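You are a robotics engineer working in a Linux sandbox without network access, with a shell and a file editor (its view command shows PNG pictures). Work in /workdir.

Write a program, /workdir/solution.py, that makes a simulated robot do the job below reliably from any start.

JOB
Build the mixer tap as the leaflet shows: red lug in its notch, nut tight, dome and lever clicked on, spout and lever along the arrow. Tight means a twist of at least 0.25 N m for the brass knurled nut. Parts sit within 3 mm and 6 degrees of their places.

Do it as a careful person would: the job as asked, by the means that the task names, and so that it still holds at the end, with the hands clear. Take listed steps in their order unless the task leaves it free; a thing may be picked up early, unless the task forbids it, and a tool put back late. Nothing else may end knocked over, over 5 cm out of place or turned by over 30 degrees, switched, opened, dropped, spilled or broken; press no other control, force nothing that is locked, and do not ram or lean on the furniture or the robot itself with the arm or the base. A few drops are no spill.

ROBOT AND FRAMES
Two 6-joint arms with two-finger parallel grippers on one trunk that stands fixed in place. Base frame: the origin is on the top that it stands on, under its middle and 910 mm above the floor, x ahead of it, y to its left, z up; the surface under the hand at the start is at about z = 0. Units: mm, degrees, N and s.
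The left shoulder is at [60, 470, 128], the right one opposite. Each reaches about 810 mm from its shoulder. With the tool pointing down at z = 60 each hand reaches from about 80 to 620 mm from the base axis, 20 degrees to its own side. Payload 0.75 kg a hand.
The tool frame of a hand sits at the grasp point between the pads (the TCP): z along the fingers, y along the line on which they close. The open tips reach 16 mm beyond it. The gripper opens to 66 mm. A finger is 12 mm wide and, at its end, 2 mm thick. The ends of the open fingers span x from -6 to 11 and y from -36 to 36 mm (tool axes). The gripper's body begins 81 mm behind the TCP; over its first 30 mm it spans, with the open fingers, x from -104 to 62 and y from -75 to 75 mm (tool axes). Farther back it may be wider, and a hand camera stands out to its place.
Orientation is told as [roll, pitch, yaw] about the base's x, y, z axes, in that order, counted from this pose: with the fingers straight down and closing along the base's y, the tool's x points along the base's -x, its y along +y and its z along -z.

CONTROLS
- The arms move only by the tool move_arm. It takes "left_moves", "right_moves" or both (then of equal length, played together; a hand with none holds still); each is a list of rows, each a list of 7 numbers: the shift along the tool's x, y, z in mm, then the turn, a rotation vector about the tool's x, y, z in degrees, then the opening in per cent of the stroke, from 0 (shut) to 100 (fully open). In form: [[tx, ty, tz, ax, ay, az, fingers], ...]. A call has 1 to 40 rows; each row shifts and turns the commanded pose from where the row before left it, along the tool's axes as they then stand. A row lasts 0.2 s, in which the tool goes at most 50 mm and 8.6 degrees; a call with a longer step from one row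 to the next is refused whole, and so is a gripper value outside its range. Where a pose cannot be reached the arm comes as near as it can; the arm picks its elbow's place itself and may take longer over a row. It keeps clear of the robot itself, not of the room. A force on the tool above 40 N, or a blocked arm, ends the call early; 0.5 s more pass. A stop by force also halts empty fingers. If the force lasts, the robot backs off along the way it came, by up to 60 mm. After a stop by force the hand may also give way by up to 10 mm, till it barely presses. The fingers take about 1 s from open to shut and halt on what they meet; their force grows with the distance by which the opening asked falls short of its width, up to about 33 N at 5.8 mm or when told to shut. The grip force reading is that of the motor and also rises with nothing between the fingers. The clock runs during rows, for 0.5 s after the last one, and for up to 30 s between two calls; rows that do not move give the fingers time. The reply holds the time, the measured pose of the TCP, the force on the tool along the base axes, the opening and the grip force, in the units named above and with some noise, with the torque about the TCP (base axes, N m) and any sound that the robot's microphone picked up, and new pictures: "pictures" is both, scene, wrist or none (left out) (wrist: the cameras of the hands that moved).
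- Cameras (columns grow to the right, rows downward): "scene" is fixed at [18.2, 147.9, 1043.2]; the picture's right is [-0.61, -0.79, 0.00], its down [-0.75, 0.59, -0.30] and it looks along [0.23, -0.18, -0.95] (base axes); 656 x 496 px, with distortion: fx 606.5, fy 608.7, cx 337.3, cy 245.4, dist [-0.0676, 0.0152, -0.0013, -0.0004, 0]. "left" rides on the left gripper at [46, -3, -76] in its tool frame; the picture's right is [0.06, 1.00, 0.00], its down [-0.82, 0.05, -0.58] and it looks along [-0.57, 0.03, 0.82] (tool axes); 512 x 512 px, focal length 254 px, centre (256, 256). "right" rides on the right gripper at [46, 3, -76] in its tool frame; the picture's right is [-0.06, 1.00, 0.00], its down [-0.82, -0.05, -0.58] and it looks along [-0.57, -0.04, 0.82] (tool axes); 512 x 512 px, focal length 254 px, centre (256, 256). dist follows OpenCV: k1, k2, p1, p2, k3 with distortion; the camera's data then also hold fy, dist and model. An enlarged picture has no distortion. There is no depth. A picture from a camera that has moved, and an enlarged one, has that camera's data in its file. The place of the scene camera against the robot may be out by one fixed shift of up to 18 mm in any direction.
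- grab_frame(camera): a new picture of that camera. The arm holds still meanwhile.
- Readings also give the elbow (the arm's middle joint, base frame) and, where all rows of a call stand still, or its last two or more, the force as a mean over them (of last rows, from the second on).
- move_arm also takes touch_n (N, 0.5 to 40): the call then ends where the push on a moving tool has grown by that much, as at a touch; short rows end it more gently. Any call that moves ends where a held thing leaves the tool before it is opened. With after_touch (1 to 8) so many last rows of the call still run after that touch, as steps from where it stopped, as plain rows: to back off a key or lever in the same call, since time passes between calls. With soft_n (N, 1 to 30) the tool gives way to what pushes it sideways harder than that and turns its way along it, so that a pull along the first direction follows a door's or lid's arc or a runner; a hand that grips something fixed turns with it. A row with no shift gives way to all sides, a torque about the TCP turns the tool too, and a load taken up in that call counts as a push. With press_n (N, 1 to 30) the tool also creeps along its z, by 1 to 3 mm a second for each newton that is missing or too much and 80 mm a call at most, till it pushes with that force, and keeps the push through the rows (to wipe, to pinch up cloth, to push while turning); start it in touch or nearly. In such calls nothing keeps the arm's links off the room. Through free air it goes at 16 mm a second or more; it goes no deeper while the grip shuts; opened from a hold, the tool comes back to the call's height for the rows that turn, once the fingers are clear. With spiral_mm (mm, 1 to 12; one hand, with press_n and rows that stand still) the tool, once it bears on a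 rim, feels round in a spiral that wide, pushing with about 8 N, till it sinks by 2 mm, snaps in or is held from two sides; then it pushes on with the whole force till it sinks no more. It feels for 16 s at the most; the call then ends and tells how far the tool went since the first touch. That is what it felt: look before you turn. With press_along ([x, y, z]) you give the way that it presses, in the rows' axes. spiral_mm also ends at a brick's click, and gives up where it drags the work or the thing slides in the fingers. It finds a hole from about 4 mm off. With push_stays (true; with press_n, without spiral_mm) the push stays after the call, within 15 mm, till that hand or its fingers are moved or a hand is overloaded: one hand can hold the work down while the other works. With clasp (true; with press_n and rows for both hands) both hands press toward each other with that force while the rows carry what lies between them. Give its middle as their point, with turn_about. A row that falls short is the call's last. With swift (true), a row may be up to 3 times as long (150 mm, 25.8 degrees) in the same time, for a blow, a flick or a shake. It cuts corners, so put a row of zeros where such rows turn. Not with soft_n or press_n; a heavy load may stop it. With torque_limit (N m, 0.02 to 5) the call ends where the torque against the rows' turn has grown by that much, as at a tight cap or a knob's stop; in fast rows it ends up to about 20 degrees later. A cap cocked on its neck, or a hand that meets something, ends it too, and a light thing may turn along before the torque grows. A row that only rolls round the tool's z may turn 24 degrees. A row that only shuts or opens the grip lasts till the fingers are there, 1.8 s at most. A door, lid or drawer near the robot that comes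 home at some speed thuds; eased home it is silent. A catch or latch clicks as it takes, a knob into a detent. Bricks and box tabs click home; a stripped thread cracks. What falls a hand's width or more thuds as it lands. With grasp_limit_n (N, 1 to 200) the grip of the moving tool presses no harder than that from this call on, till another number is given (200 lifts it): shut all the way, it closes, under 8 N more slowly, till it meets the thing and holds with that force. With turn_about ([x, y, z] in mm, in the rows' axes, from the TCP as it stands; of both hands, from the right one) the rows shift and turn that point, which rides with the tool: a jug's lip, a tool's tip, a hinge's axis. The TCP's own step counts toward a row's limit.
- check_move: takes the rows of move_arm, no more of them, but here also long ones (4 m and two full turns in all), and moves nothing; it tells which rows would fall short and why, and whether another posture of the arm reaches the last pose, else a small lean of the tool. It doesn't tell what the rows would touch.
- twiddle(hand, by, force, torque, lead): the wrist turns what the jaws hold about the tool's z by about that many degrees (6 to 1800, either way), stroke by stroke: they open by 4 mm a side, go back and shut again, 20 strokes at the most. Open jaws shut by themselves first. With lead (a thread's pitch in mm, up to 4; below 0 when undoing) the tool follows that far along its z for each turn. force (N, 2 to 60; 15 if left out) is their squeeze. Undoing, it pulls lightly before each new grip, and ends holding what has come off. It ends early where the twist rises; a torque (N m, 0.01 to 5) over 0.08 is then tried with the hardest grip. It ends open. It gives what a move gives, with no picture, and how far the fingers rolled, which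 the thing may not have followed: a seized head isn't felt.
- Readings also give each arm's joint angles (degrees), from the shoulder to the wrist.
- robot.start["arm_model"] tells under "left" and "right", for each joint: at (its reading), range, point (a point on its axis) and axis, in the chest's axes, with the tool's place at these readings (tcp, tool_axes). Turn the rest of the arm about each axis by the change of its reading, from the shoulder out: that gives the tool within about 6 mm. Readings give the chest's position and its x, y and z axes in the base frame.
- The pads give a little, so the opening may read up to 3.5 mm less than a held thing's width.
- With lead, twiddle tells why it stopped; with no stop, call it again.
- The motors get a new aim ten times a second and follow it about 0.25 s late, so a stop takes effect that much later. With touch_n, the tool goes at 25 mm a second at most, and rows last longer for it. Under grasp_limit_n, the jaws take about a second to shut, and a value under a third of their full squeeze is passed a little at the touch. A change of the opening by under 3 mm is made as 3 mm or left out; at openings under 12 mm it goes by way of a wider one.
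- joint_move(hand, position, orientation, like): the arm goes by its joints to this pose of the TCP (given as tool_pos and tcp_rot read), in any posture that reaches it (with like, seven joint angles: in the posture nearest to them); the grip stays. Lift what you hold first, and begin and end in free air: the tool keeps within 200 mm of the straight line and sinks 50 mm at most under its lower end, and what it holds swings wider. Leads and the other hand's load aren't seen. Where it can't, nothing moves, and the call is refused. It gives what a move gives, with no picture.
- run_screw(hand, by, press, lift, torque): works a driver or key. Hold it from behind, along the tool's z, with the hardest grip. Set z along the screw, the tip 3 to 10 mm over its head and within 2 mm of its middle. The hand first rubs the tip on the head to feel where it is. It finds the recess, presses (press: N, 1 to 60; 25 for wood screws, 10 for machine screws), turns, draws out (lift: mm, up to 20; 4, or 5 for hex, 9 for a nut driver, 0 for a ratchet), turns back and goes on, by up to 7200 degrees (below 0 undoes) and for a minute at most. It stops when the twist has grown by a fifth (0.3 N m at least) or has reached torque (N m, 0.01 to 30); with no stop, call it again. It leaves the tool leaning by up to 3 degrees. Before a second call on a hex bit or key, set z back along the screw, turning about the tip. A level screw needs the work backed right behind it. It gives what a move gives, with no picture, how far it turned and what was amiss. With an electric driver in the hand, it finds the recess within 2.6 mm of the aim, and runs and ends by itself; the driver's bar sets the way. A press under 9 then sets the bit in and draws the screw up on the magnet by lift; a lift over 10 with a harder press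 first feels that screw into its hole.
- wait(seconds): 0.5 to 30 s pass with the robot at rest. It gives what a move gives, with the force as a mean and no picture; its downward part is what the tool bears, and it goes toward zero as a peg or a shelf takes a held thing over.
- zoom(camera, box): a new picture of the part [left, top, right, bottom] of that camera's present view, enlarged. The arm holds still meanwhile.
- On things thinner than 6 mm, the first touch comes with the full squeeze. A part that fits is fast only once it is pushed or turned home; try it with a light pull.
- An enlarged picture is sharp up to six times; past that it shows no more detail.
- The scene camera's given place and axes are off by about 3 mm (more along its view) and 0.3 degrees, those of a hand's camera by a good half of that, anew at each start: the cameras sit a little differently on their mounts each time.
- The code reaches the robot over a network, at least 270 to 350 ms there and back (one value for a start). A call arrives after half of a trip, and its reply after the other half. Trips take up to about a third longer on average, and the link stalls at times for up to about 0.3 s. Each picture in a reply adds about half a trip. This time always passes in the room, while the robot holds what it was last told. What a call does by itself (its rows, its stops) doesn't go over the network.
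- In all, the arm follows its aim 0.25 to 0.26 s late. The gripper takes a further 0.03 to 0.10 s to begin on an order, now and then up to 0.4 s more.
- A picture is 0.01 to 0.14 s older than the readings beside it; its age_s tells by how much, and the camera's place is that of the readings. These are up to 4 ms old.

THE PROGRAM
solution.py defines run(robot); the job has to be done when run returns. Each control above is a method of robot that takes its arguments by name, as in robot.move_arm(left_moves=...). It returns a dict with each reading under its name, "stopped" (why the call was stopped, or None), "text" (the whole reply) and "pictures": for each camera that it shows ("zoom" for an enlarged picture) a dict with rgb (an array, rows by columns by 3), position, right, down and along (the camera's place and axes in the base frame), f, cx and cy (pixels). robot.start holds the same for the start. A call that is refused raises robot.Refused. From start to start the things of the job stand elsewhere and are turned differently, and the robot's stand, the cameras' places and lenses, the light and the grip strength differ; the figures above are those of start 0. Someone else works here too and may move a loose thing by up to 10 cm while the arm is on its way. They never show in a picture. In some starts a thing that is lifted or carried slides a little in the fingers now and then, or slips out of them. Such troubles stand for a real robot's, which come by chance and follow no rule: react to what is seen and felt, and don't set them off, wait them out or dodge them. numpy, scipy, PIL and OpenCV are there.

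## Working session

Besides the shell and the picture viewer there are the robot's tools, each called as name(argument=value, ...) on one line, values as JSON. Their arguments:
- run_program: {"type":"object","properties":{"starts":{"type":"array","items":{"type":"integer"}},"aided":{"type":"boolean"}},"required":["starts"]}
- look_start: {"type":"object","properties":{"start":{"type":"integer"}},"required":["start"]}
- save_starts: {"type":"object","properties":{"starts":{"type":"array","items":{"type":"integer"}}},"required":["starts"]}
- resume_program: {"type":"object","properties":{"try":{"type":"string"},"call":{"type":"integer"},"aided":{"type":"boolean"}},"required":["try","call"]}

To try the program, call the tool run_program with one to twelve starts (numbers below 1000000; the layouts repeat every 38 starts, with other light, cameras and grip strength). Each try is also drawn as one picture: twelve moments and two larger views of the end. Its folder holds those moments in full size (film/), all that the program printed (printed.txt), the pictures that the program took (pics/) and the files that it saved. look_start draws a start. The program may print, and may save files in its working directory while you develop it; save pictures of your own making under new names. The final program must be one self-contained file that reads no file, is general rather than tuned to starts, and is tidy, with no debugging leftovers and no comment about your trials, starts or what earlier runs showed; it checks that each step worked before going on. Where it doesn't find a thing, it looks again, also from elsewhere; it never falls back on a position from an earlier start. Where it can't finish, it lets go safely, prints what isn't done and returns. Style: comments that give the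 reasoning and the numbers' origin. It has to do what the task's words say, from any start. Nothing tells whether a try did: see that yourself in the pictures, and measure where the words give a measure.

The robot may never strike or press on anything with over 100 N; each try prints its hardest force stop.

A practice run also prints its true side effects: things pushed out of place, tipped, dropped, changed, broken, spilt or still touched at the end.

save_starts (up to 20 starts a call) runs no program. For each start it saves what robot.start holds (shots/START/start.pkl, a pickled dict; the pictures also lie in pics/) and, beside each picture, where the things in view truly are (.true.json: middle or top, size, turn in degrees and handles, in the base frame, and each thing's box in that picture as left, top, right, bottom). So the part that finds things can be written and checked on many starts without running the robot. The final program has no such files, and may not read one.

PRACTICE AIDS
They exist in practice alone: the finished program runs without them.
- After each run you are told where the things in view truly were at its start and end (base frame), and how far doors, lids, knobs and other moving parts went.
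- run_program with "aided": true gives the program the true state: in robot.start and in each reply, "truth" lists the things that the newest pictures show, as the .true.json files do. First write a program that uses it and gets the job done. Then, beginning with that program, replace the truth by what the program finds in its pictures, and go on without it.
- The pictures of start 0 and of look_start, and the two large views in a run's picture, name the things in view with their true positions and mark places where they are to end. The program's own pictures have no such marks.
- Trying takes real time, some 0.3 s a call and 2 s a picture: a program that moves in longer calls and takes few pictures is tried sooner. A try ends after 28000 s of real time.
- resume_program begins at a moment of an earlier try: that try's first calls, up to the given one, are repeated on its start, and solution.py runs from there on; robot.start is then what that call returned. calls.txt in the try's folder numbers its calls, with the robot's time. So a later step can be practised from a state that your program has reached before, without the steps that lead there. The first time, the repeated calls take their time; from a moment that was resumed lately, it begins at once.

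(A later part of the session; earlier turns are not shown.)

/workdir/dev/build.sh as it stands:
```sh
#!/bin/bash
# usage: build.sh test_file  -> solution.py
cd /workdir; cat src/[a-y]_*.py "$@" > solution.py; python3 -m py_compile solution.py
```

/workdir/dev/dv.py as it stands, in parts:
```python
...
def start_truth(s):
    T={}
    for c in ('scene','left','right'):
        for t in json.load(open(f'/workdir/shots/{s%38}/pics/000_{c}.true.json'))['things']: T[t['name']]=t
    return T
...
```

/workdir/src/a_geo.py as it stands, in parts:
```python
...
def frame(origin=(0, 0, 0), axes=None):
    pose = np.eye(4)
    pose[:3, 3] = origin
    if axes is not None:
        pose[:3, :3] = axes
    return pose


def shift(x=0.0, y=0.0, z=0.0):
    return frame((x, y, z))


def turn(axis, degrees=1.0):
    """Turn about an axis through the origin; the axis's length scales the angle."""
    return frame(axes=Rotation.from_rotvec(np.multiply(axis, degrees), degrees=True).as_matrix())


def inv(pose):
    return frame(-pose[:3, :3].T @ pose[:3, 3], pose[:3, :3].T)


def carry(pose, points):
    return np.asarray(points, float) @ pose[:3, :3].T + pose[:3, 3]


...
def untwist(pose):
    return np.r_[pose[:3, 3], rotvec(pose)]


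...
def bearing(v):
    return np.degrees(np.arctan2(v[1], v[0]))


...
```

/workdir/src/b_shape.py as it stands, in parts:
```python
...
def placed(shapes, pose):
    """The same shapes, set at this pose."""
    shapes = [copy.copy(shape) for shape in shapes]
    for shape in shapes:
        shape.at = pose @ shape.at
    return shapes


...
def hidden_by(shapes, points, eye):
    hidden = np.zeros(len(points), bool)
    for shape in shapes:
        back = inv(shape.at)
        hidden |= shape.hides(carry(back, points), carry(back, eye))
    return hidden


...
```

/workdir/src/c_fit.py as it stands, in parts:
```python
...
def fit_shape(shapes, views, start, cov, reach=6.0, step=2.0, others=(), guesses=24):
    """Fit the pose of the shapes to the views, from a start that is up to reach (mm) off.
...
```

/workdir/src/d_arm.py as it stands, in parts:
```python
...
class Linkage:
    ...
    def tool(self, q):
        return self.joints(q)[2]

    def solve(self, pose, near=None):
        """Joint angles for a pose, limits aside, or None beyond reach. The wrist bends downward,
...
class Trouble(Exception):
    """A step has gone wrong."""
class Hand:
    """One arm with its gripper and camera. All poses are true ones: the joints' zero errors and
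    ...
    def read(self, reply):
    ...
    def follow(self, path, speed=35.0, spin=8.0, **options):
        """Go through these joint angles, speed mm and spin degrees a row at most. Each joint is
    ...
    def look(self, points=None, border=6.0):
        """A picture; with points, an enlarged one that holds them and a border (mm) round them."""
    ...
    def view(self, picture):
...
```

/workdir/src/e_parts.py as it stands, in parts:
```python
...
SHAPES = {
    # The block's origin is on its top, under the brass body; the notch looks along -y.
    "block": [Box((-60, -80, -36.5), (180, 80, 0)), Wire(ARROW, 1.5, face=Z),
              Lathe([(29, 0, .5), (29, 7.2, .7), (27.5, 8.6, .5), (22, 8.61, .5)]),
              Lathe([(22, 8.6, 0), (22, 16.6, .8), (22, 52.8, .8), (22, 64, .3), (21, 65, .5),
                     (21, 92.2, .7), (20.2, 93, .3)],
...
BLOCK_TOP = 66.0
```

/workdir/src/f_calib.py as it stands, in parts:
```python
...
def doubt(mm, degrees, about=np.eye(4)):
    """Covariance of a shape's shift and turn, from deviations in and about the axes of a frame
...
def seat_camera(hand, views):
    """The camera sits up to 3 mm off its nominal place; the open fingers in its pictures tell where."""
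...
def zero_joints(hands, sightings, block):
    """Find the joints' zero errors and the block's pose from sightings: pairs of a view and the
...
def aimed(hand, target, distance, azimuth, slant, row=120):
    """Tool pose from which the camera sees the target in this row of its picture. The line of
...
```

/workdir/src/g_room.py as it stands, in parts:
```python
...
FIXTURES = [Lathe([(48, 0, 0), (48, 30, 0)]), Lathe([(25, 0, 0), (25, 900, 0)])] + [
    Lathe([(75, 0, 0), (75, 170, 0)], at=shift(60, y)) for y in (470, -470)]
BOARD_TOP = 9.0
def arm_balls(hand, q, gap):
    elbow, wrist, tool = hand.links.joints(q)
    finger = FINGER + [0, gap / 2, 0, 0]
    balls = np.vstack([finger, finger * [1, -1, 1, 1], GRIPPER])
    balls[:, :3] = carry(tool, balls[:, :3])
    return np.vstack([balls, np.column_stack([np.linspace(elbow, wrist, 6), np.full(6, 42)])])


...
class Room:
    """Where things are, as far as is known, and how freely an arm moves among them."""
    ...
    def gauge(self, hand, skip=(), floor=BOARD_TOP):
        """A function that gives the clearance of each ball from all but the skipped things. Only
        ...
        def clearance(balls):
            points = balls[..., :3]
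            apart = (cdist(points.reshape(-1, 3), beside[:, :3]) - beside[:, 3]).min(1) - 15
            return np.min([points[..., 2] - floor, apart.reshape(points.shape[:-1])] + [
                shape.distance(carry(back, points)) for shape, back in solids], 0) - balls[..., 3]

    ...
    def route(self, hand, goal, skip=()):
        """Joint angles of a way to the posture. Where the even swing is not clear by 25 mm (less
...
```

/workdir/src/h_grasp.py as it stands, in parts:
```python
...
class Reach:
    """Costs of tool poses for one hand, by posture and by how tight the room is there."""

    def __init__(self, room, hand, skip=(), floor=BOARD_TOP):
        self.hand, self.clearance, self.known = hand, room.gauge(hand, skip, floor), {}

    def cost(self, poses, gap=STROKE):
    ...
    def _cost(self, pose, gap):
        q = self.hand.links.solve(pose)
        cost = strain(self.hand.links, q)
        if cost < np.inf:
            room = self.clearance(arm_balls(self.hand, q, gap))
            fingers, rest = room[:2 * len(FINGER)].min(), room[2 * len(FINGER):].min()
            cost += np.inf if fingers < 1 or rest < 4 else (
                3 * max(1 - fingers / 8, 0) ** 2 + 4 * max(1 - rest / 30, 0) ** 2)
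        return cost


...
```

View /workdir/start0/pics/000_scene.png

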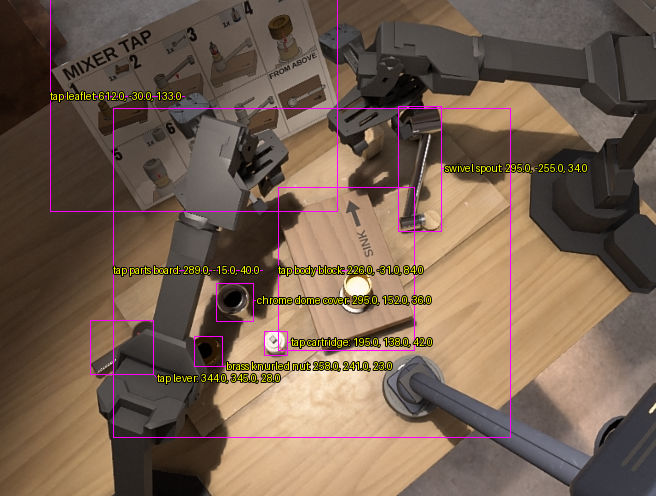

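```bash
cd /workdir && ls runs runs/015*/ && cat shots/5/pics/000_scene.true.json | head -120 && cat runs/015*/log.txt | cut -c1-230 | head -70
```

```text
runs:
002_start1
004_start0
005_start0
006_start12
006_start19
006_start3
006_start5
007_start0
007_start2
007_start23
008_start0
008_start2
009_start0
009_start2
010_start0
010_start12
010_start13
011_start13
012_start13
013_start13
014_start13
015_start13

runs/015_start13/:
calls.txt
film
film.png
log.txt
pics
pics.pkl
printed.txt
solution.py
{"time_s": 0.0, "things": [{"name": "tap body block", "centre": [308.0, 5.0, 84.0], "size": [240.0, 160.0, 150.0], "yaw": -151.0, "tilt": 0, "foot_top_z": [9.0, 159.0], "box": [268, 214, 404, 366]}, {"name": "tap cartridge", "centre": [94.0, 307.0, 16.0], "size": [35.0, 38.0, 66.0], "yaw": -93.0, "tilt": 90, "foot_top_z": [-10.0, 42.0], "box": [100, 290, 132, 314]}, {"name": "swivel spout", "centre": [272.0, -270.0, 30.0], "size": [225.0, 53.0, 116.0], "yaw": 16.0, "tilt": 90, "foot_top_z": [-5.0, 65.0], "box": [413, 349, 549, 447]}, {"name": "brass knurled nut", "centre": [227.0, 360.0, 22.0], "size": [47.0, 47.0, 28.0], "yaw": -127.0, "tilt": 21, "foot_top_z": [-3.0, 46.0], "box": [155, 256, 185, 279]}, {"name": "chrome dome cover", "centre": [299.0, 209.0, 36.0], "size": [54.0, 54.0, 54.0], "yaw": -89.0, "tilt": 0, "foot_top_z": [9.0, 64.0], "box": [236, 251, 269, 292]}, {"name": "tap lever", "centre": [350.0, 305.0, 28.0], "size": [121.0, 45.0, 38.0], "yaw": 16.0, "tilt": 0, "foot_top_z": [9.0, 47.0], "box": [216, 233, 261, 274]}, {"name": "tap parts board", "centre": [296.0, 14.0, 40.0], "size": [680.0, 290.0, 79.0], "yaw": -89.0, "tilt": 0, "foot_top_z": [0.0, 79.0], "box": [152, 244, 575, 478]}, {"name": "tap leaflet", "centre": [567.0, -132.0, 133.0], "size": [420.0,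 193.0, 265.0], "yaw": -91.0, "tilt": 0, "foot_top_z": [0.0, 265.0], "box": [379, 126, 668, 356]}]}left seat [ 0.38 -1.44 -1.82  0.12  0.23  0.07] 0.6530407671200728
 block 0.4 [-0.41 -0.9   1.24 -0.03 -0.11  0.59]
 block 0.39 [ 1.25 -1.1   1.83 -0.33 -0.31  0.38]
 block 0.37 [ 1.09 -0.45  2.82 -0.28 -0.57  0.66]
 block 0.37 [ 0.24  1.17  0.64 -0.19 -0.09  0.75]
right seat [-1.87 -0.41  2.12  0.01  0.24 -0.16] 0.6508218419143141
 block 0.38 [ 10.41 -15.67  -2.28  -3.2   -1.38   1.44]
 block 0.4 [  8.94 -14.68  -7.5   -2.61  -1.33   2.4 ]
 block 0.39 [  4.32 -14.49  -4.58  -1.26   0.33   3.24]
 block 0.4 [  4.12 -14.49  -4.77  -1.16   0.44   3.3 ]
B [ 3.83  3.8  -0.11 -0.04  0.02  0.06] rms [1.37 1.17 0.75 1.58 1.54 0.6  1.54 1.76] [-0.85  0.17  0.11  0.36 -0.04 -1.31] [ 0.18  0.1  -0.42  0.41 -2.12  2.76]
locate spout 0.43 [ 211.32 -194.5     9.67    0.34   -0.7    -2.59]
grasp right [ 0.    0.65 59.15  6.28 -6.28 89.84] 0.1322314049586777
 pre fit 0.45 [-0.11 -1.16 -0.16 -0.2   0.08  0.22]
 at grasp [ 0.39 -0.06  0.11  0.18  0.1   0.36] t=72.3 gap=65.9 F=[-0.4 -1.2  5.5] T=[-0.12, -0.06, -0.06] stop=None []
 shut t=73.9 gap=52.8 F=[-1.61 -2.42  5.8 ] T=[0.2, -0.38, -0.07] stop=None []
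  inhand shut 0.48 [-0.65  0.34  0.08 -0.2   0.11 -1.46] [0.16 0.22 0.17 0.18 0.22 0.47]
 lifted t=76.5 gap=52.8 F=[ 1.   0.6 -6.2] T=[0.13, 0.26, -0.04] stop=None []
  inhand lifted 0.52 [-0.53  0.68 -0.18  0.57  0.58 -0.22] [0.14 0.14 0.15 0.13 0.19 0.45]
  inhand hover 0.55 [ 0.4  -0.29  0.11 -0.24 -0.41  0.04] [0.14 0.13 0.14 0.13 0.2  0.46]
  block hover 0.54 582 top moved [-0.38 -0.45 -0.74] [ 0.08 -0.45 -0.07]
 above [ 0.36  0.13 98.95  0.33  0.09 -0.08] t=92.5 gap=52.8 F=[ 0.4  2.6 -0.5] T=[-0.02, 0.28, 0.0] stop=None []
  press 4 {} [-0.1   0.43 62.81 -0.28  0.15 -0.11] t=95.8 gap=52.8 F=[1.89 5.12 0.69] T=[-0.24, 0.34, 0.02] stop=None []
  press 5 {} [ 0.01  0.19 43.37 -0.57  0.12 -0.04] t=98.6 gap=52.8 F=[1.58 4.36 0.06] T=[-0.08, 0.28, -0.04] stop=None []
  press 5 {} [-0.24 -0.35 19.57 -0.57  0.12  0.03] t=101.5 gap=52.8 F=[1.42 3.4  0.18] T=[-0.01, 0.29, -0.03] stop=None []
  press 5 {} [-0.16 -0.19 14.3  -0.37  0.13  0.02] t=104.3 gap=52.8 F=[ 0.07 -0.65  2.37] T=[0.08, 0.22, -0.04] stop=None []
  press 5 {} [-0.36 -0.13 11.33 -0.17  0.15  0.01] t=107.2 gap=52.8 F=[-0.44 -1.47  2.81] T=[0.03, 0.08, -0.03] stop=None []
  inhand in 0.28 [-0.27 -0.33 -0.37 -0.88  0.02  2.22] [0.16 0.16 0.32 0.16 0.21 0.49]
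  press 10 {} [-0.31  0.32 10.   -0.73 -0.11  2.29] t=109.8 gap=52.8 F=[-1.4  -2.65  7.65] T=[-0.39, 0.13, 0.0] stop=None []
  press 14 {} [-0.37  1.03 10.   -0.13 -0.08  2.38] t=111.9 gap=52.8 F=[-1.18 -3.18 10.89] T=[-0.38, 0.27, 0.0] stop=None []
  press 18 {} [-0.41  1.64 10.    0.47 -0.04  2.37] t=113.9 gap=52.8 F=[-2.18 -6.36 14.6 ] T=[-0.39, 0.29, 0.01] stop=None []
  press 22 {} [-0.38  2.25  9.88  0.98 -0.11  2.35] t=116.0 gap=52.8 F=[-3.24 -9.41 18.2 ] T=[-0.36, 0.31, 0.04] stop=None []
  press 26 {} [-0.42  2.14  8.77  1.47 -0.08  2.34] t=118.0 gap=52.8 F=[ -4.52 -12.07  23.1 ] T=[-0.37, 0.12, -0.01] stop=None ['heard: snap']
  inhand home 0.34 [ 0.13 -1.73  0.46 -1.31  0.08  0.75] [0.15 0.15 0.34 0.15 0.2  0.49]
  press 1 {} [-0.38 -0.63  8.97 -1.34  0.1   2.94] t=121.0 gap=52.8 F=[-3.06 -7.32  3.84] T=[0.18, -0.14, -0.04] stop=None []
 open t=122.7 gap=65.7 F=[-1.98 -3.11  2.52] T=[-0.09, -0.05, -0.1] stop=None []
check spout 0.39 [-0.08  1.12  0.28 -0.14 -0.11  0.02] 0.46 [-0.75 -2.22  8.54 -2.78  0.73  0.98]
locate cartridge 0.4 [282.91 175.21   9.9   -0.93   0.23  43.95]
grasp left [  0.39  -1.45  46.     0.     0.   -75.  ] 0.0
 pre fit 0.67 [ 0.38 -0.08 -1.53  0.2  -0.47 -0.16]
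 at grasp [-0.15 -0.    1.49 -0.05 -0.15  0.07] t=160.8 gap=57.0 F=[-0.5  0.4 -0.1] T=[-0.07, -0.03, 0.02] stop=None []
 shut t=162.7 gap=33.2 F=[ 0.21 -0.76  2.29] T=[0.07, -0.03, 0.0] stop=None []
  inhand shut 0.69 [-0.14  0.75  0.11  0.07  0.13 -0.16] [0.12 0.12 0.34 0.24 0.17 1.09]
 lifted t=165.3 gap=33.2 F=[ 0.6 -0.7 -3.2] T=[-0.06, -0.08, -0.04] stop=None []
  inhand lifted 0.7 [-0.    0.01  0.07 -0.05  0.    0.08] [0.12 0.12 0.34 0.24 0.17 1.08]
  inhand hover 0.66 [ 0.02 -0.02 -0.16  0.09  0.01 -0.12] [0.12 0.12 0.34 0.25 0.17 0.95]
  block hover 0.41 836 top moved [0.25 0.21 0.46] [-0.32  0.45 -0.17]
 above [-0.34 -0.05 97.59  0.01 -0.07 -0.17] t=177.8 gap=33.2 F=[-0.3  0.2 -2.7] T=[-0.06, -0.04, -0.02] stop=None []
  press 4 {} [ 0.49 -1.26 88.35 -0.67 -0.58 -0.14] t=181.1 gap=33.2 F=[ 1.93 -4.2   2.86] T=[0.13, 0.03, 0.01] stop=None []
  press 5 {} [ 0.76 -1.39 65.65 -1.1  -0.91 -0.11] t=183.9 gap=33.2 F=[ 1.22 -3.07  2.63] T=[0.38, 0.23, 0.0] stop=None []
  press 5 {} [ 0.83 -1.37 65.64 -1.07 -1.01 -0.11] t=186.8 gap=33.2 F=[ 1.37 -2.76  6.54] T=[0.2, 0.14, -0.01] stop=None []
  inhand in 0.46 [-0.03  0.13 -0.08  0.35  0.1   0.21] [0.18 0.17 0.34 0.3  0.23 1.16]
  press 1 {} [ 0.41 -0.95 65.56 -0.75 -0.81  0.11] t=189.8 gap=33.2 F=[ 0.73 -1.01  1.88] T=[0.14, 0.07, -0.01] stop=None []
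 open t=192.1 gap=57.4 F=[-0.52  1.17 -0.57] T=[-0.07, -0.06, 0.01] stop=None []
check cartridge 0.34 [0.64 0.42 1.7  0.18 0.27 0.35] 0.39 [-0.23  0.08 64.09 -0.02 -0.4   0.98]
locate nut 0.53 [299.61 292.28   8.85  -0.51   0.03  -3.  ]
grasp left [  0.75  -1.3   21.     0.     0.   -60.  ] 0.0
 pre fit 0.63 [-0.36 -0.02 -0.65  0.15  0.16 -0.  ]
 at grasp [ 0.66  0.19  1.83  0.21  0.2  -0.47] t=218.9 gap=65.9 F=[0.  0.3 0.9] T=[0.01, 0.04, 0.0] stop=None []
 shut t=220.8 gap=46.2 F=[ 1.04 -0.08  2.53] T=[0.02, -0.02, 0.02] stop=None []
  inhand shut 0.63 [-0.18  0.49  0.14  0.02 -0.06 -0.  ] [0.12 0.14 0.16 0.24 0.28 3.  ]
 lifted t=223.2 gap=46.2 F=[ 0.3  0.3 -2.5] T=[-0.08, -0.05, -0.01] stop=None []
  inhand lifted 0.65 [ 0.07 -0.05  0.01 -0.19 -0.18  0.  ] [0.13 0.13 0.16 0.23 0.29 3.  ]
  inhand hover 0.71 [-0.04  0.09  0.05  0.16  0.01 -0.  ] [0.11 0.12 0.15 0.22 0.26 3.  ]
  block hover 0.41 889 top moved [-0.06 -0.27 -1.97] [-0.06  0.26 -0.3 ]
 above [  0.03  -0.43 107.71  -0.07  -0.03  14.77] t=244.8 gap=46.2 F=[ 3.2 -6.8  0.8] T=[0.05, 0.06, -0.02] stop=None []
  press 4 {} [-0.71 -0.31 85.9  -0.31 -0.37 14.8 ] t=248.1 gap=46.2 F=[ 2.31 -5.4   1.17] T=[0.14, 0.07, 0.01] stop=None []
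  press 5 {} [-0.66 -0.34 85.9  -0.77 -0.6  14.8 ] t=251.0 gap=46.2 F=[ 1.67 -3.88  5.45] T=[0.31, 0.0, 0.02] stop=None []
  inhand in 0.62 [-0.1   0.14 -0.13  0.69  0.26 -0.  ] [0.14 0.14 0.16 0.26 0.32 3.  ]
  inhand open 0.62 [-1.09  0.02 -0.03  0.14 -0.17  0.  ] [0.13 0.13 0.14 0.24 0.33 3.  ]
```

```bash
cd /workdir && cat > dev/lay.py <<'E'
exec(open('/workdir/dev/dv.py').read())
N={'tap body block':'B','tap cartridge':'C','swivel spout':'S','brass knurled nut':'N','chrome dome cover':'D','tap lever':'L','tap parts board':'P','tap leaflet':'F'}
for s in range(38):
    T=start_truth(s)
    print(s,' '.join(f"{k}({T[n]['centre'][0]:.0f},{T[n]['centre'][1]:.0f},{T[n]['centre'][2]:.0f} y{T[n]['yaw']:.0f}"+(f" t{T[n]['tilt']}" if T[n]['tilt'] else '')+")" if n in T else k+'?' for n,k in N.items()))
E
python3 dev/lay.py; cat runs/015*/printed.txt | head -40; ls v
```

```text
0 B(226,-31,84 y-19) C(195,138,42 y-85) S(295,-255,34 y154 t90) N(258,241,23 y177) D(295,152,36 y71) L(344,345,28 y91) P(289,-15,40 y-91) F(612,-30,133 y-98)
1 B(330,-11,84 y6) C(170,-59,42 y93) S(256,-276,27 y-92 t90) N(435,355,19 y-5 t12) D(132,79,33 y-169 t13) L(322,352,19 y-34) P(296,0,40 y-90) F(589,30,133 y-86)
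2 B(311,-44,84 y130) C(137,216,42 y67) S(315,-331,25 y-67 t90) N(272,260,23 y-61) D(321,180,36 y-168) L(388,283,28 y156) P(285,-31,40 y-87) F(587,4,133 y-95)
3 B(202,-11,84 y-16) C(143,239,42 y-71) S(255,-177,67 y-1) N(248,340,23 y142) D(159,359,36 y-164) L(340,247,28 y-93) P(255,23,40 y-91) F(598,-81,133 y-89)
4 B(226,-80,84 y-178) C(318,94,42 y-14) S(273,-244,33 y168 t90) N(393,350,19 y-12 t13) D(279,181,36 y-86) L(230,386,19 y-17) P(288,-14,40 y-86) F(595,-3,133 y-82)
5 B(308,5,84 y-151) C(94,307,16 y-93 t90) S(272,-270,30 y16 t90) N(227,360,22 y-127 t21) D(299,209,36 y-89) L(350,305,28 y16) P(296,14,40 y-89) F(567,-132,133 y-91)
6 B(218,26,84 y-23) C(226,185,42 y-92) S(307,-290,30 y174 t90) N(197,324,23 y-85) D(104,329,33 y-121 t13) L(343,255,28 y64) P(251,-2,40 y-90) F(566,-10,133 y-91)
7 B(256,0,84 y-90) C(78,126,18 y94 t90) S(238,-264,29 y-141 t90) N(279,294,23 y-169) D(301,195,36 y-90) L(222,376,19 y171) P(296,0,40 y-90) F(611,-32,133 y-82)
8 B(291,25,84 y3) C(192,220,42 y84) S(289,-304,26 y99 t86) N(278,250,23 y39) D(178,-105,36 y5) L(271,335,14 y1 t30) P(263,-28,40 y-97) F(604,-84,133 y-86)
9 B(223,34,84 y-173) C(156,369,33 y48) S(302,-253,30 y100 t90) N(265,341,20 y81 t16) D(161,240,36 y-16) L(433,285,28 y35) P(271,-12,40 y-94) F(603,-72,133 y-95)
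10 B(277,-82,84 y61) C(184,117,42 y-111) S(230,-308,30 y-14 t90) N(223,298,19 y-91 t13) D(283,111,36 y89) L(338,367,19 y121) P(296,-62,40 y-90) F(597,-79,133 y-102)
11 B(226,-52,84 y38) C? S(326,-283,30 y28 t90) N(242,372,14 y-128) D(339,138,36 y-15) L(363,397,19 y64) P(290,-26,40 y-92) F(599,81,133 y-81)
12 B(201,4,84 y-92) C(58,135,16 y-100 t90) S(285,-242,30 y-13 t90) N(279,269,23 y134) D(280,171,36 y179) L(352,294,28 y87) P(241,2,40 y-92) F(555,12,133 y-83)
13 B(297,7,84 y-18) C(281,172,42 y44) S(289,-200,67 y-2) N(297,290,23 y-3) D(163,291,36 y82) L(437,307,28 y-64) P(291,0,40 y-92) F(589,-48,133 y-93)
14 B(290,28,84 y-180) C(174,222,42 y-89) S(325,-190,30 y119 t90) N(335,261,23 y-65) D(153,359,32 y-68 t11) L(451,281,28 y-16) P(293,12,40 y-91) F?
15 B(248,-47,84 y-94) C(163,149,42 y-100) S(248,-325,27 y-103 t90) N(288,210,23 y16) D(139,230,33 y15 t12) L(323,306,13 y-11 t28) P(288,-49,40 y-94) F(606,4,133 y-87)
16 B(198,45,84 y173) C(258,-106,42 y-14) S(273,-266,25 y96 t90) N(170,261,23 y16) D(242,205,36 y-88) L(336,307,28 y-120) P(245,10,40 y-88) F(564,26,133 y-95)
17 B(244,-17,84 y-90) C(148,270,42 y-156) S(177,-191,29 y178 t95) N(255,282,23 y-89) D(315,163,36 y-60) L(376,284,28 y19) P(284,-17,40 y-90) F(563,-12,133 y-90)
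18 B(208,-57,84 y-139) C(143,357,33 y178) S(260,-262,30 y88 t90) N(265,335,20 y74 t15) D(296,171,36 y-97) L(427,308,15 y-28 t34) P(266,-22,40 y-97) F(599,-57,133 y-92)
19 B(209,8,84 y99) C(167,293,42 y-89) S(301,-172,67 y1) N(206,375,21 y10 t19) D(210,206,36 y-9) L(440,337,28 y-32) P(293,28,40 y-89) F(592,-66,133 y-80)
20 B(244,-78,84 y-25) C(142,128,42 y135) S(290,-338,25 y-50 t90) N(274,362,14 y69) D(280,152,36 y-92) L(391,364,19 y173) P(268,-43,40 y-92) F(584,-124,133 y-84)
21 B(246,-13,84 y-89) C(188,145,42 y-91) S(326,-229,30 y89 t90) N(220,347,19 y98 t12) D(142,261,36 y-180) L(384,366,12 y127 t25) P(286,-13,40 y-89) F(594,-21,133 y-81)
22 B(190,35,84 y8) C(84,210,18 y84 t90) S(209,-270,25 y101 t90) N(356,352,19 y0 t13) D(289,195,36 y-98) L(228,328,28 y48) P(256,3,40 y-98) F(609,24,133 y-102)
23 B(292,-2,84 y-176) C(167,163,42 y-90) S(296,-246,30 y74 t90) N(288,287,23 y59) D(251,153,36 y126) L(392,213,28 y-93) P(308,2,40 y-90) F(596,54,133 y-96)
24 B(284,-35,84 y-81) C(136,67,33 y-81) S(345,-298,29 y100 t86) N(209,280,23 y-94) D(230,160,36 y-97) L(393,352,19 y-43) P(308,-41,40 y-89) F(601,-69,133 y-97)
25 B(188,14,80 y-174 t3) C(138,263,42 y115) S(293,-228,67 y2) N(210,328,19 y-11 t13) D(250,-134,36 y-56) L(349,336,15 y166 t33) P(279,-28,40 y-88) F?
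26 B(252,-44,84 y-14) C(163,171,42 y17) S(264,-287,30 y19 t90) N(306,272,23 y-22) D(273,187,36 y-67) L(426,208,28 y-82) P(290,-13,40 y-91) F(591,25,133 y-84)
27 B(233,-72,84 y-177) C(89,291,18 y90 t90) S(281,-315,25 y118 t90) N(255,333,19 y-143 t14) D(181,177,36 y173) L(340,240,28 y9) P(265,-26,40 y-94) F(599,-95,133 y-87)
28 B(284,-44,84 y132) C(102,210,18 y81 t90) S(295,-244,67 y-2) N(274,223,23 y-13) D(310,150,36 y-92) L(372,316,28 y78) P(297,-44,40 y-92) F(617,-44,133 y-87)
29 B(295,-18,84 y139) C(460,385,18 y-8 t90) S(317,-294,35 y161 t90) N(219,248,23 y114) D(339,181,36 y-5) L(335,293,28 y-79) P(304,-17,40 y-91) F(612,-17,133 y-94)
30 B(306,-3,84 y-10) C(284,168,42 y-177) S(318,-284,26 y-70 t90) N(262,331,23 y-123) D(130,313,34 y-32 t18) L(390,257,28 y127) P(289,2,40 y-89) F(605,-50,133 y-101)
31 B(292,-16,84 y-83) C(191,295,42 y-118) S(288,-200,67 y-3) N(289,340,23 y-110) D(326,202,36 y151) L(433,295,28 y54) P(291,0,40 y-93) F(610,-28,133 y-95)
32 B(253,-28,84 y-88) C(82,76,19 y92 t90) S(266,-275,30 y117 t90) N(226,282,23 y-178) D(290,169,36 y-88) L(392,251,28 y75) P(293,-26,40 y-88) F(598,-102,133 y-83)
33 B(194,-76,80 y-177 t3) C(147,50,42 y-70) S(245,-226,30 y22 t90) N(240,372,14 y-27) D(304,101,36 y155) L(411,373,13 y90 t20) P(290,-12,40 y-91) F(595,-11,133 y-101)
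34 B(227,10,84 y11) C(163,177,42 y-68) S(189,-205,33 y155 t90) N(214,297,23 y72) D(233,201,36 y-89) L(356,312,28 y63) P(252,17,40 y-90) F(536,-100,133 y-93)
35 B(276,19,84 y146) C(193,196,42 y-66) S(189,-194,32 y-171 t90) N(218,357,22 y90 t22) D(284,205,36 y-91) L(365,345,28 y-4) P(275,10,40 y-91) F(600,99,133 y-97)
36 B(220,-11,84 y-28) C(172,167,42 y-72) S(312,-289,27 y-50 t90) N(295,366,14 y43) D(140,307,33 y49 t14) L(422,312,31 y-124 t14) P(288,-11,40 y-93) F(596,-94,133 y-90)
37 B(220,-35,84 y-111) C(169,213,42 y56) S(314,-338,25 y-58 t90) N(354,234,23 y114) D(311,156,36 y-93) L(232,437,19 y144) P(294,-38,40 y-93) F(586,20,133 y-94)
a.png
b.png
c_block.png
c_cartridge.png
c_dome.png
c_lever.png
c_nut.png
c_spout.png
leaf.png
o_block.png
o_cartridge.png
o_dome.png
o_lever.png
o_nut.png
o_spout.png
ov0.png
ov12.png
ov18.png
ov24.png
ov30.png
ov36.png
ov6.png
p.png
starts.png
```

View /workdir/runs/015_start13/film.png

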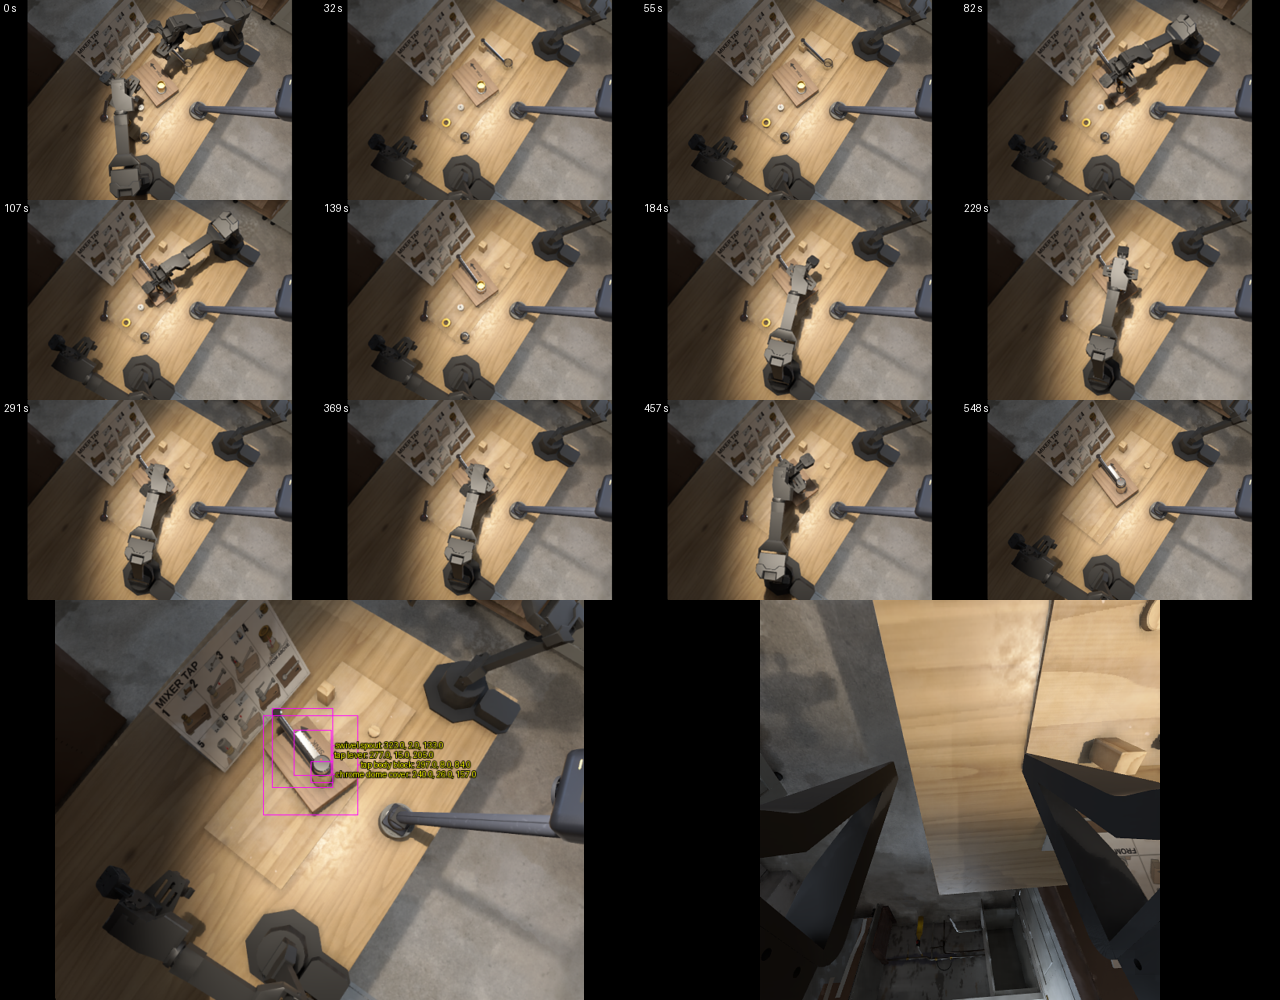

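View /workdir/v/leaf.png

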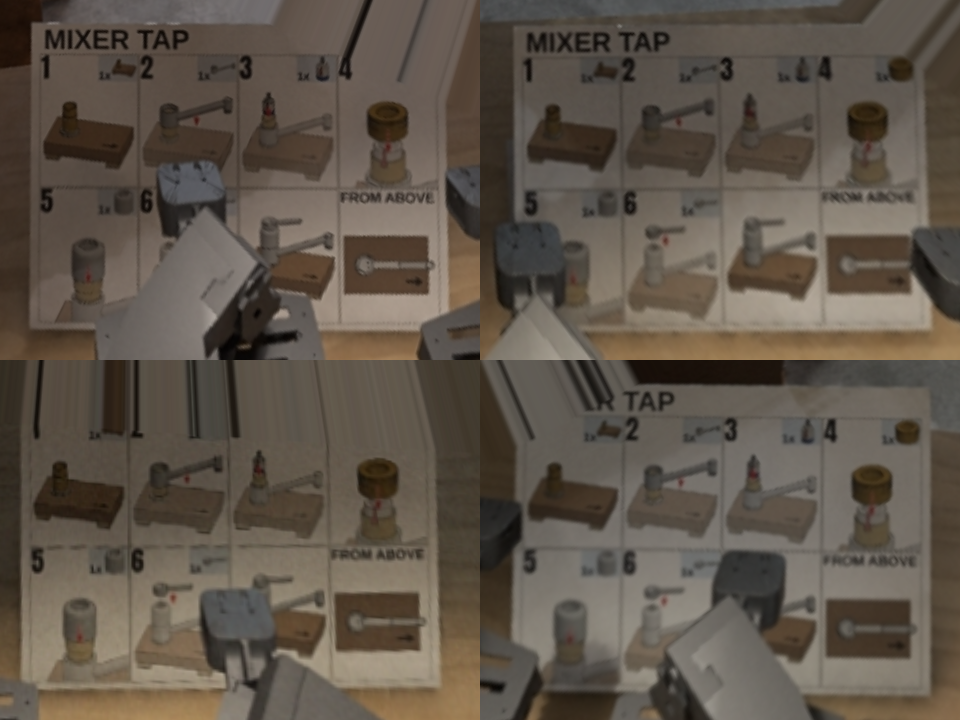

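```bash
cd /workdir && python3 - <<'E'
import pickle
d=pickle.load(open('shots/0/start.pkl','rb'))
print(d.keys()); print(d['arm_model']['left']); print(d['text'][:1500])
E
sed -n 70,200p runs/015*/log.txt | cut -c1-200 | grep -v "^   turned" | head -90
```

```text
dict_keys(['stopped', 'text', 'time_s', 'left_tool_pos', 'left_tcp_rot', 'left_force', 'left_wrist_torque', 'left_finger_gap', 'left_grip_force', 'left_joint angles', 'left_elbow', 'right_tool_pos', 'right_tcp_rot', 'right_force', 'right_wrist_torque', 'right_finger_gap', 'right_grip_force', 'right_joint angles', 'right_elbow', 'chest position', 'chest axes', 'pictures', 'arm_model'])
{'at': [54.82, 36.37, 0.0, 30.63, 0.01, 114.06, 54.46], 'range': [[-175.0, 175.0], [-104.0, 70.0], [0.0, 0.0], [2.0, 178.0], [-175.0, 175.0], [-105.0, 126.0], [-175.0, 175.0]], 'point': [[60.0, 470.0, -48.0], [60.0, 470.0, 0.0], [60.0, 470.0, 0.0], [190.1, 285.4, 206.3], [296.2, 134.9, 284.4], [349.2, 59.7, 323.5], [348.1, 61.3, 218.8]], 'axis': [[0.0, 0.0, -1.0], [0.8173, 0.5762, 0.0], [0.0, 0.0, 0.0], [0.8173, 0.5762, 0.0], [-0.5304, 0.7524, -0.3907], [0.8174, 0.5761, -0.0002], [0.0109, -0.0151, 0.9998]], 'slides': [False, False, False, False, False, False, False], 'tcp': [347.1, 62.7, 123.8], 'tool_axes': [[-0.9999, 0.0054, 0.0102], [0.0056, 0.9999, 0.015], [-0.0101, 0.0151, -0.9998]]}
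time_s: 0.0
left_tool_pos: [347.3, 62.5, 251.9]
left_tcp_rot: [0.9, 0.6, -0.3]
left_force: [0.9, -0.9, 0.4]
left_wrist_torque: [0.02, 0.04, -0.03]
left_finger_gap: 66.1
left_grip_force: 0.1
left_joint angles: [54.8, 36.4, 0.0, 30.6, 0.0, 114.1, 54.5]
left_elbow: [190.1, 284.9, 334.1]
right_tool_pos: [315.2, -158.2, 253.8]
right_tcp_rot: [-0.6, 0.6, 0.3]
right_force: [-0.3, 0.0, -0.4]
right_wrist_torque: [0.0, -0.01, 0.03]
right_finger_gap: 66.1
right_grip_force: 0.1
right_joint angles: [50.7, 9.6, 0.0, 72.8, 0.1, 98.5, 50.4]
right_elbow: [129.0, -386.1, 413.9]
chest position: [0.1, -0.1, 127.9]
chest axes: [[1.0, -0.0002, 0.0], [0.0002, 1.0, 0.0], [0.0, 0.0, 1.0]]
  inhand open 0.62 [-1.09  0.02 -0.03  0.14 -0.17  0.  ] [0.13 0.13 0.14 0.24 0.33 3.  ]
 nut at [-0.57  0.1  85.88  0.15 -0.26]
  shut t=262.5 gap=46.4 F=[-2.51  4.85 -0.47] T=[-0.2, -0.13, 0.06] stop=None []
  inhand open 0.62 [-0.2  -0.32 -0.13  0.13 -0.15 -0.  ] [0.12 0.13 0.13 0.23 0.31 3.  ]
 nut at [ 0.07 -0.17 84.4   0.1  -0.22]
  shut t=305.8 gap=46.4 F=[ 1.62 -3.55 -0.22] T=[0.08, 0.04, -0.02] stop=None []
  inhand open 0.59 [-0.27  0.03  0.12  0.05 -0.26  0.  ] [0.13 0.13 0.14 0.24 0.32 3.  ]
 nut at [ 0.27 -0.08 83.54  0.06 -0.25]
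  shut t=340.5 gap=46.2 F=[-0.25  0.95  1.12] T=[-0.07, 0.12, 0.0] stop=None []
  inhand open 0.6 [-0.52 -0.33 -0.22 -0.02 -0.3  -0.  ] [0.13 0.13 0.14 0.24 0.33 3.  ]
 nut at [-0.12 -0.03 82.05  0.03 -0.32]
  shut t=374.0 gap=46.2 F=[-1.34  4.17  0.43] T=[-0.16, 0.15, -0.01] stop=None []
   step -0.1 tz 0.1 t=385.7 gap=46.2 F=[-1.13  1.33 -4.68] T=[-0.3, -0.42, -0.1] stop=None []
   step 0.0 tz -0.17 t=387.2 gap=46.2 F=[ 0.57 -1.96  4.02] T=[0.2, 0.28, 0.17] stop=None []
   step 0.1 tz -0.46 t=388.6 gap=46.2 F=[-1.05  0.95  0.18] T=[0.02, 0.23, 0.46] stop=None []
   step 0.1 tz -0.73 t=390.1 gap=46.2 F=[-0.5  -2.03  3.47] T=[0.21, 0.27, 0.73] stop=None []
 open t=391.9 gap=65.9 F=[-0.31  0.15  0.22] T=[-0.07, -0.06, 0.02] stop=None []
check nut 0.35 [ 2.15  0.82  0.7   0.33 -0.52  0.14] 0.47 [ -0.82   0.13  81.59   0.15   0.28 174.16]
locate dome 0.58 [165.28 291.81  10.38  -0.27   0.37  82.  ]
grasp left [  -1.06   -1.06   38.     -0.     -0.   -135.  ] 0.0
 pre fit 0.65 [-0.29  0.01 -0.48 -0.01  0.01 -0.  ]
 at grasp [-0.75 -0.04 -0.21  0.21  0.04 -0.16] t=416.8 gap=65.9 F=[ 0.2 -0.3  2.6] T=[0.1, 0.06, 0.0] stop=None []
 shut t=418.6 gap=53.0 F=[ 0.66 -0.79  3.95] T=[0.02, 0.06, -0.02] stop=None []
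  inhand shut 0.7 [ 0.14  0.28 -0.3   0.02  0.02  0.  ] [0.13 0.14 0.15 0.17 0.17 3.  ]
 lifted t=421.2 gap=53.0 F=[ 0.2  0.2 -3.9] T=[-0.05, -0.01, 0.0] stop=None []
  inhand lifted 0.58 [-0.04 -0.01  0.   -0.05  0.09  0.  ] [0.16 0.2  0.16 0.24 0.2  3.  ]
  inhand hover 0.78 [ 0.02 -0.11 -0.01 -0.13 -0.01 -0.  ] [0.13 0.13 0.15 0.16 0.16 3.  ]
  block hover 0.43 674 top moved [-0.35 -0.6  -0.99] [-0.28  0.44 -0.06]
 above [  0.43  -0.2  113.68   0.04   0.16  89.97] t=433.4 gap=53.0 F=[ 3.6 -7.7  1.9] T=[0.11, -0.01, 0.01] stop=None []
  press 4 {} [-0.11  0.06 81.17  0.28 -0.16 90.21] t=436.7 gap=53.0 F=[ 2.48 -6.76  1.88] T=[0.08, 0.0, 0.01] stop=None []
  press 5 {} [-0.44 -0.19 65.84 -0.62  0.04 90.23] t=439.5 gap=53.0 F=[ 1.79 -5.09  3.09] T=[0.15, 0.03, 0.03] stop=None []
  press 5 {} [-0.36 -0.33 65.83 -0.73  0.03 90.23] t=442.4 gap=53.0 F=[ 0.42 -2.48  6.54] T=[0.17, 0.08, -0.02] stop=None []
  inhand in 0.49 [ 0.07  0.11  0.07  0.19 -0.15  0.  ] [0.17 0.18 0.17 0.23 0.23 3.  ]
  press 10 {} [-0.34 -0.37 65.67 -1.13  0.05 90.13] t=445.0 gap=53.0 F=[ 0.03 -1.31  9.38] T=[0.32, 0.1, -0.02] stop=None []
  press 14 {} [-0.63 -0.34 64.66 -1.8   0.14 90.12] t=447.1 gap=53.0 F=[-0.66  0.37 13.21] T=[0.38, 0.05, -0.02] stop=None ['heard: snap']
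  inhand home 0.42 [ 0.2   0.11 -0.02  0.41 -0.54 -0.  ] [0.2  0.21 0.18 0.25 0.26 3.  ]
  press 1 {} [-0.68 -0.11 64.64 -0.72 -0.06 90.13] t=450.1 gap=53.0 F=[-1.23  0.8   1.94] T=[-0.03, -0.12, -0.02] stop=None []
 open t=452.1 gap=65.9 F=[-0.44  1.2  -0.52] T=[-0.08, -0.05, 0.02] stop=None []
check dome 0.35 [ 0.16  0.27  2.05  0.05 -0.3   0.2 ] 0.48 [-0.31 -0.06 63.05 -0.11  0.28 89.93]
locate lever 0.44 [422.53 346.23   8.31  -0.15   1.46 -63.93]
grasp left [ 1.3   0.75 20.    0.    0.   30.  ] 0.0
 pre fit 0.49 [ 0.09 -0.31 -1.09  0.72 -0.99 -0.18]
 at grasp [ 0.31 -0.18  0.85 -0.03  0.01 -0.05] t=480.2 gap=65.9 F=[ 0.2 -0.7  2.4] T=[0.02, 0.06, -0.03] stop=None []
 shut t=482.3 gap=43.5 F=[ 0.29 -0.18  3.18] T=[0.06, 0.07, -0.03] stop=None []
  inhand shut 0.51 [-0.15 -0.18 -0.93  0.49 -0.58  0.2 ] [0.22 0.21 0.29 0.55 0.25 0.2 ]
 lifted t=484.9 gap=43.5 F=[ 0.6  0.1 -4.2] T=[-0.06, -0.04, 0.02] stop=None []
  inhand lifted 0.53 [ 0.38  0.33 -0.38  0.64 -0.6  -0.01] [0.2  0.2  0.27 0.54 0.24 0.2 ]
  inhand hover 0.52 [ 0.09 -0.   -0.2  -0.2  -0.13 -0.07] [0.17 0.18 0.24 0.52 0.23 0.21]
  block hover 0.48 495 top moved [ 0.13  0.24 -1.46] [ 0.16  0.1  -0.19]
 above [ -0.09   0.36 136.48   0.08   0.07   0.07] t=497.8 gap=43.5 F=[ 0.   2.8 -3.1] T=[-0.02, 0.06, 0.02] stop=None []
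  press 4 {} [  1.47  -1.31 128.37  -0.67  -0.62   0.11] t=501.0 gap=43.5 F=[ 1.54 -2.84  3.74] T=[0.14, 0.06, 0.05] stop=None []
  press 6 {'spiral_mm': 3} [ -0.41  -0.28 119.27  -0.78  -0.81   0.83] t=510.4 gap=43.3 F=[-0.44  1.55  6.96] T=[0.5, 0.11, 0.0] stop=stopped in row 5 (left hand): it sank and bears again, or is held 
  press 5 {} [ -0.23  -0.43 119.57  -1.03  -0.97   0.84] t=513.2 gap=43.3 F=[ 1.67 -3.62  6.25] T=[0.39, 0.04, -0.02] stop=None []
  inhand in 0.57 [-0.71 -0.25  1.2   0.14  0.65 -0.22] [0.21 0.21 0.28 0.56 0.26 0.2 ]
  press 10 {} [ -0.98  -0.72 121.16  -1.27  -0.67   0.63] t=515.9 gap=43.3 F=[ 1.58 -3.63  9.43] T=[0.63, 0.14, 0.03] stop=None []
  press 14 {} [ -0.86  -1.11 119.66  -1.81  -1.13   0.64] t=517.9 gap=43.5 F=[ 1.68 -3.71 12.98] T=[0.73, 0.3, -0.03] stop=None []
  press 18 {} [ -0.7   -1.3  119.36  -2.43  -1.63   0.66] t=520.0 gap=43.7 F=[ 1.62 -3.34 16.63] T=[0.52, 0.23, -0.05] stop=None []
  press 22 {} [ -0.16  -1.37 118.47  -3.06  -2.14   0.67] t=522.0 gap=43.5 F=[ 0.8  -0.74 21.08] T=[0.42, 0.2, 0.05] stop=None []
  press 26 {} [ -0.46  -0.95 117.57  -3.35  -2.44   0.58] t=524.1 gap=43.7 F=[ 0.03  1.6  25.87] T=[0.34, 0.22, -0.07] stop=None ['heard: snap']
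  inhand home 0.56 [-0.13  0.33  1.35  3.01  1.72  0.39] [0.22 0.21 0.27 0.57 0.28 0.21]
  press 1 {} [ -0.84  -0.18 117.9    1.31   0.81   0.63] t=527.1 gap=42.8 F=[-0.73  1.78  5.9 ] T=[-0.13, -0.1, -0.08] stop=None []
 open t=529.3 gap=65.7 F=[ 0.29 -0.56  0.09] T=[0.07, 0.0, -0.02] stop=None []
check lever 0.4 [ 0.97 -0.13 -0.08  0.05 -0.5   0.09] 0.41 [ -0.74   0.6  120.57   0.64   1.57  -0.47]
```

```bash
cd /workdir && python3 - <<'E'
import re
p='src/h_grasp.py';s=open(p).read()
s=s.replace('''    def __init__(self, room, hand, skip=(), floor=BOARD_TOP):
        self.hand, self.clearance, self.known = hand, room.gauge(hand, skip, floor), {}
''','''    def __init__(self, room, hand, skip=(), floor=BOARD_TOP, margin=0.0):
        self.hand, self.clearance, self.margin = hand, room.gauge(hand, skip, floor), margin
        self.known = {}
''').replace("room = self.clearance(arm_balls(self.hand, q, gap))\n","room = self.clearance(arm_balls(self.hand, q, gap)) - self.margin\n")
open(p,'w').write(s)
E
cat > src/j_bench.py <<'E'
# ---------------------------------------------------------------------------------------------
# Getting about, and looking
# ---------------------------------------------------------------------------------------------
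# Places on the left half of the top that a survey looks down on; each picture spans some
# 700 by 350 mm. The right hand takes their mirror images.
SURVEY = ((200, 390), (350, 300), (180, 190), (330, 90), (230, 0))


class Bench:
    """Moves the hands through the room, and keeps what is known of it up to date."""

    def __init__(self, robot):
        self.robot = robot
        self.hands = [Hand(robot, "left"), Hand(robot, "right")]
        self.room = Room(self.hands)
        self.poses = self.room.poses
        self.built = []  # the parts that are on the tap for good

    def travel(self, hand, q, skip=()):
        path = None if q is None else self.room.route(hand, q, skip)
        if path is None:
            raise Trouble(f"the {hand.name} arm finds no clear way")
        if path:
            hand.follow(path)

    def park(self, hand):
        if np.abs(hand.joints - hand.park).max() > 8:
            self.travel(hand, hand.park)

    def go(self, hand, pose, skip=()):
        self.park(self.hands[hand is self.hands[0]])
        self.travel(hand, hand.links.solve(pose), skip)

    def solids(self, but=()):
        return FIXTURES + [shape for name, pose in self.poses.items() if name not in but
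                           for shape in placed(SHAPES[name], pose) if not isinstance(shape, Wire)]

    def viewpoint(self, hand, points, distance, azimuth, slant, but=None):
        """Cost and pose of the best view near the wished one. Unless but is None, the things
        that it does not name may not hide the points."""
        reach = Reach(self.room, hand, margin=20)
        target = (points.min(0) + points.max(0)) / 2
        solids = [] if but is None else self.solids(but)
        best = np.inf, None
        for wish, turned, slanted, farther in sorted(
                ((turned / 40) ** 2 + ((slanted - slant) / 15) ** 2 + farther / 40, turned, slanted, farther)
                for turned in range(-160, 181, 20) for slanted in range(0, 57, 8) for farther in (0, 50, 110)):
            if wish > min(best[0], 30):
                break
            pose = aimed(hand, target, distance + farther, azimuth + turned, slanted)
            cost = wish + reach.cost([pose])
            if cost < best[0]:
                cost += 12 * hidden_by(solids, points, carry(pose, hand.mount[:3, 3])).mean()
                best = min(best, (cost, pose), key=lambda found: found[0])
        return best

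    def survey(self, hand, places):
        """Pictures from high above these places."""
        views = []
        for x, y in places:
            pose = self.viewpoint(hand, np.array([[x, y, 0.0]]), 390, -90 * hand.side, 0)[1]
            if pose is not None:
                self.go(hand, pose)
                views.append(hand.look())
        return views
E
cat > dev/hooks.py <<'E'
import pickle,os,time,traceback
np.set_printoptions(precision=2,suppress=True,linewidth=190)
LOG=open('log.txt','w')
def log(*a): print(*[round(float(x),2) if isinstance(x,(float,np.floating)) else x for x in a],file=LOG,flush=True)
NAMES={'tap body block':'block','tap cartridge':'cartridge','swivel spout':'spout','brass knurled nut':'nut','chrome dome cover':'dome','tap lever':'lever','tap leaflet':'leaflet','tap parts board':'board'}
def truth(r): return {NAMES.get(t['name'],t['name']):t for t in r.get('truth',[])}
def tab(view): return {'rgb':view.rgb,'f':view.f,'cx':view.centre[0],'cy':view.centre[1],'pose':view.pose,'free':np.packbits(view.free)}
PICS=open('pics.pkl','wb')
def keep(tag,v,items): pickle.dump((tag,tab(v),[(n,p) for n,p in items]),PICS);PICS.flush()
def extra(r): return [l for l in r['text'].split('\n') if l and not any(l.startswith(k) for k in('time_s','stops so','stopped in','left_','right_','chest','left joints','right joints'))]
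def txt(h):
    r=h.reply
    return f"t={r['time_s']} gap={h.gap} F={h.force.round(1)} T={h.torque}"
def heard(h):
    if h.reply['stopped'] or extra(h.reply): log('    !!',txt(h),h.reply['stopped'],extra(h.reply))
def guess(name,t):
    c=np.array(t['centre']);P=frame(c)@turn(Z,t['yaw'])
    if name=='block': return [frame((*c[:2],BLOCK_TOP))@turn(Z,t['yaw'])@shift(-60)]
    if name=='leaflet': return [frame((*c[:2],0))@turn(Z,t['yaw']+90)@shift(-96.5)]
    off={'cartridge':(0,1.5,-33),'nut':(0,0,-14),'dome':(0,0,-27),'lever':(-38,0,-19),'spout':(-86,0,-58)}[name]
    if t['tilt']>60: return [P@turn(X,a)@shift(*off) for a in(90,-90)]
    return [P@shift(*off)]
E
cat > dev/t_survey.py <<'E'
def run(robot):
    b=Bench(robot);T=truth(robot.start);B=guess('block',T['block'])[0]
    V=[h.view(robot.start['pictures'][h.name]) for h in b.hands];tags=['start']*2
    S=[]
    for h in b.hands: b.park(h)
    T.update(truth(robot.grab_frame(camera='scene')))
    for h in b.hands:
        v=b.survey(h,[(x,y*h.side) for x,y in SURVEY]);V+=v;tags+=['survey']*len(v)
        b.poses['block']=B;W=[];tgt=carry(B,[[30,0,20]]);rad=bearing(tgt[0]-h.links.shoulder)
        for az,sl in((-60,24),(0,28),(70,24),(140,0)):
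            b.go(h,b.viewpoint(h,tgt,290,rad+az,sl)[1]);W.append(h.look())
        seat_camera(h,v+W)
        for w in W:
            w.pose=h.links.tool(w.q)@h.mount;cov=doubt(8,4,inv(B)@w.pose)
            f=fit_shape(SHAPES['block'],[w],B,cov,reach=35,step=4,guesses=200)
            f=fit_shape(SHAPES['block'],[w],f.pose,cov,reach=3);S.append((w,f));log(' block',f.score,untwist(inv(B)@f.pose))
        V+=W;tags+=['calib']*4
    B2,m=zero_joints(b.hands,S,B);log('B',untwist(inv(B)@B2),'rms',m,b.hands[0].zero,b.hands[1].zero)
    D=[]
    for v,t in zip(V,tags):
        h=v.hand;v.pose=h.links.tool(v.q+h.zero)@h.mount
        D.append(dict(tab(v),tag=t,hand=h.name,q=v.q,raw=h.links.tool(v.q)@h.nominal))
    pickle.dump((D,B2,T),open('survey.pkl','wb'))
E
dev/build.sh dev/hooks.py dev/t_survey.py
```

```text
(no output)
```

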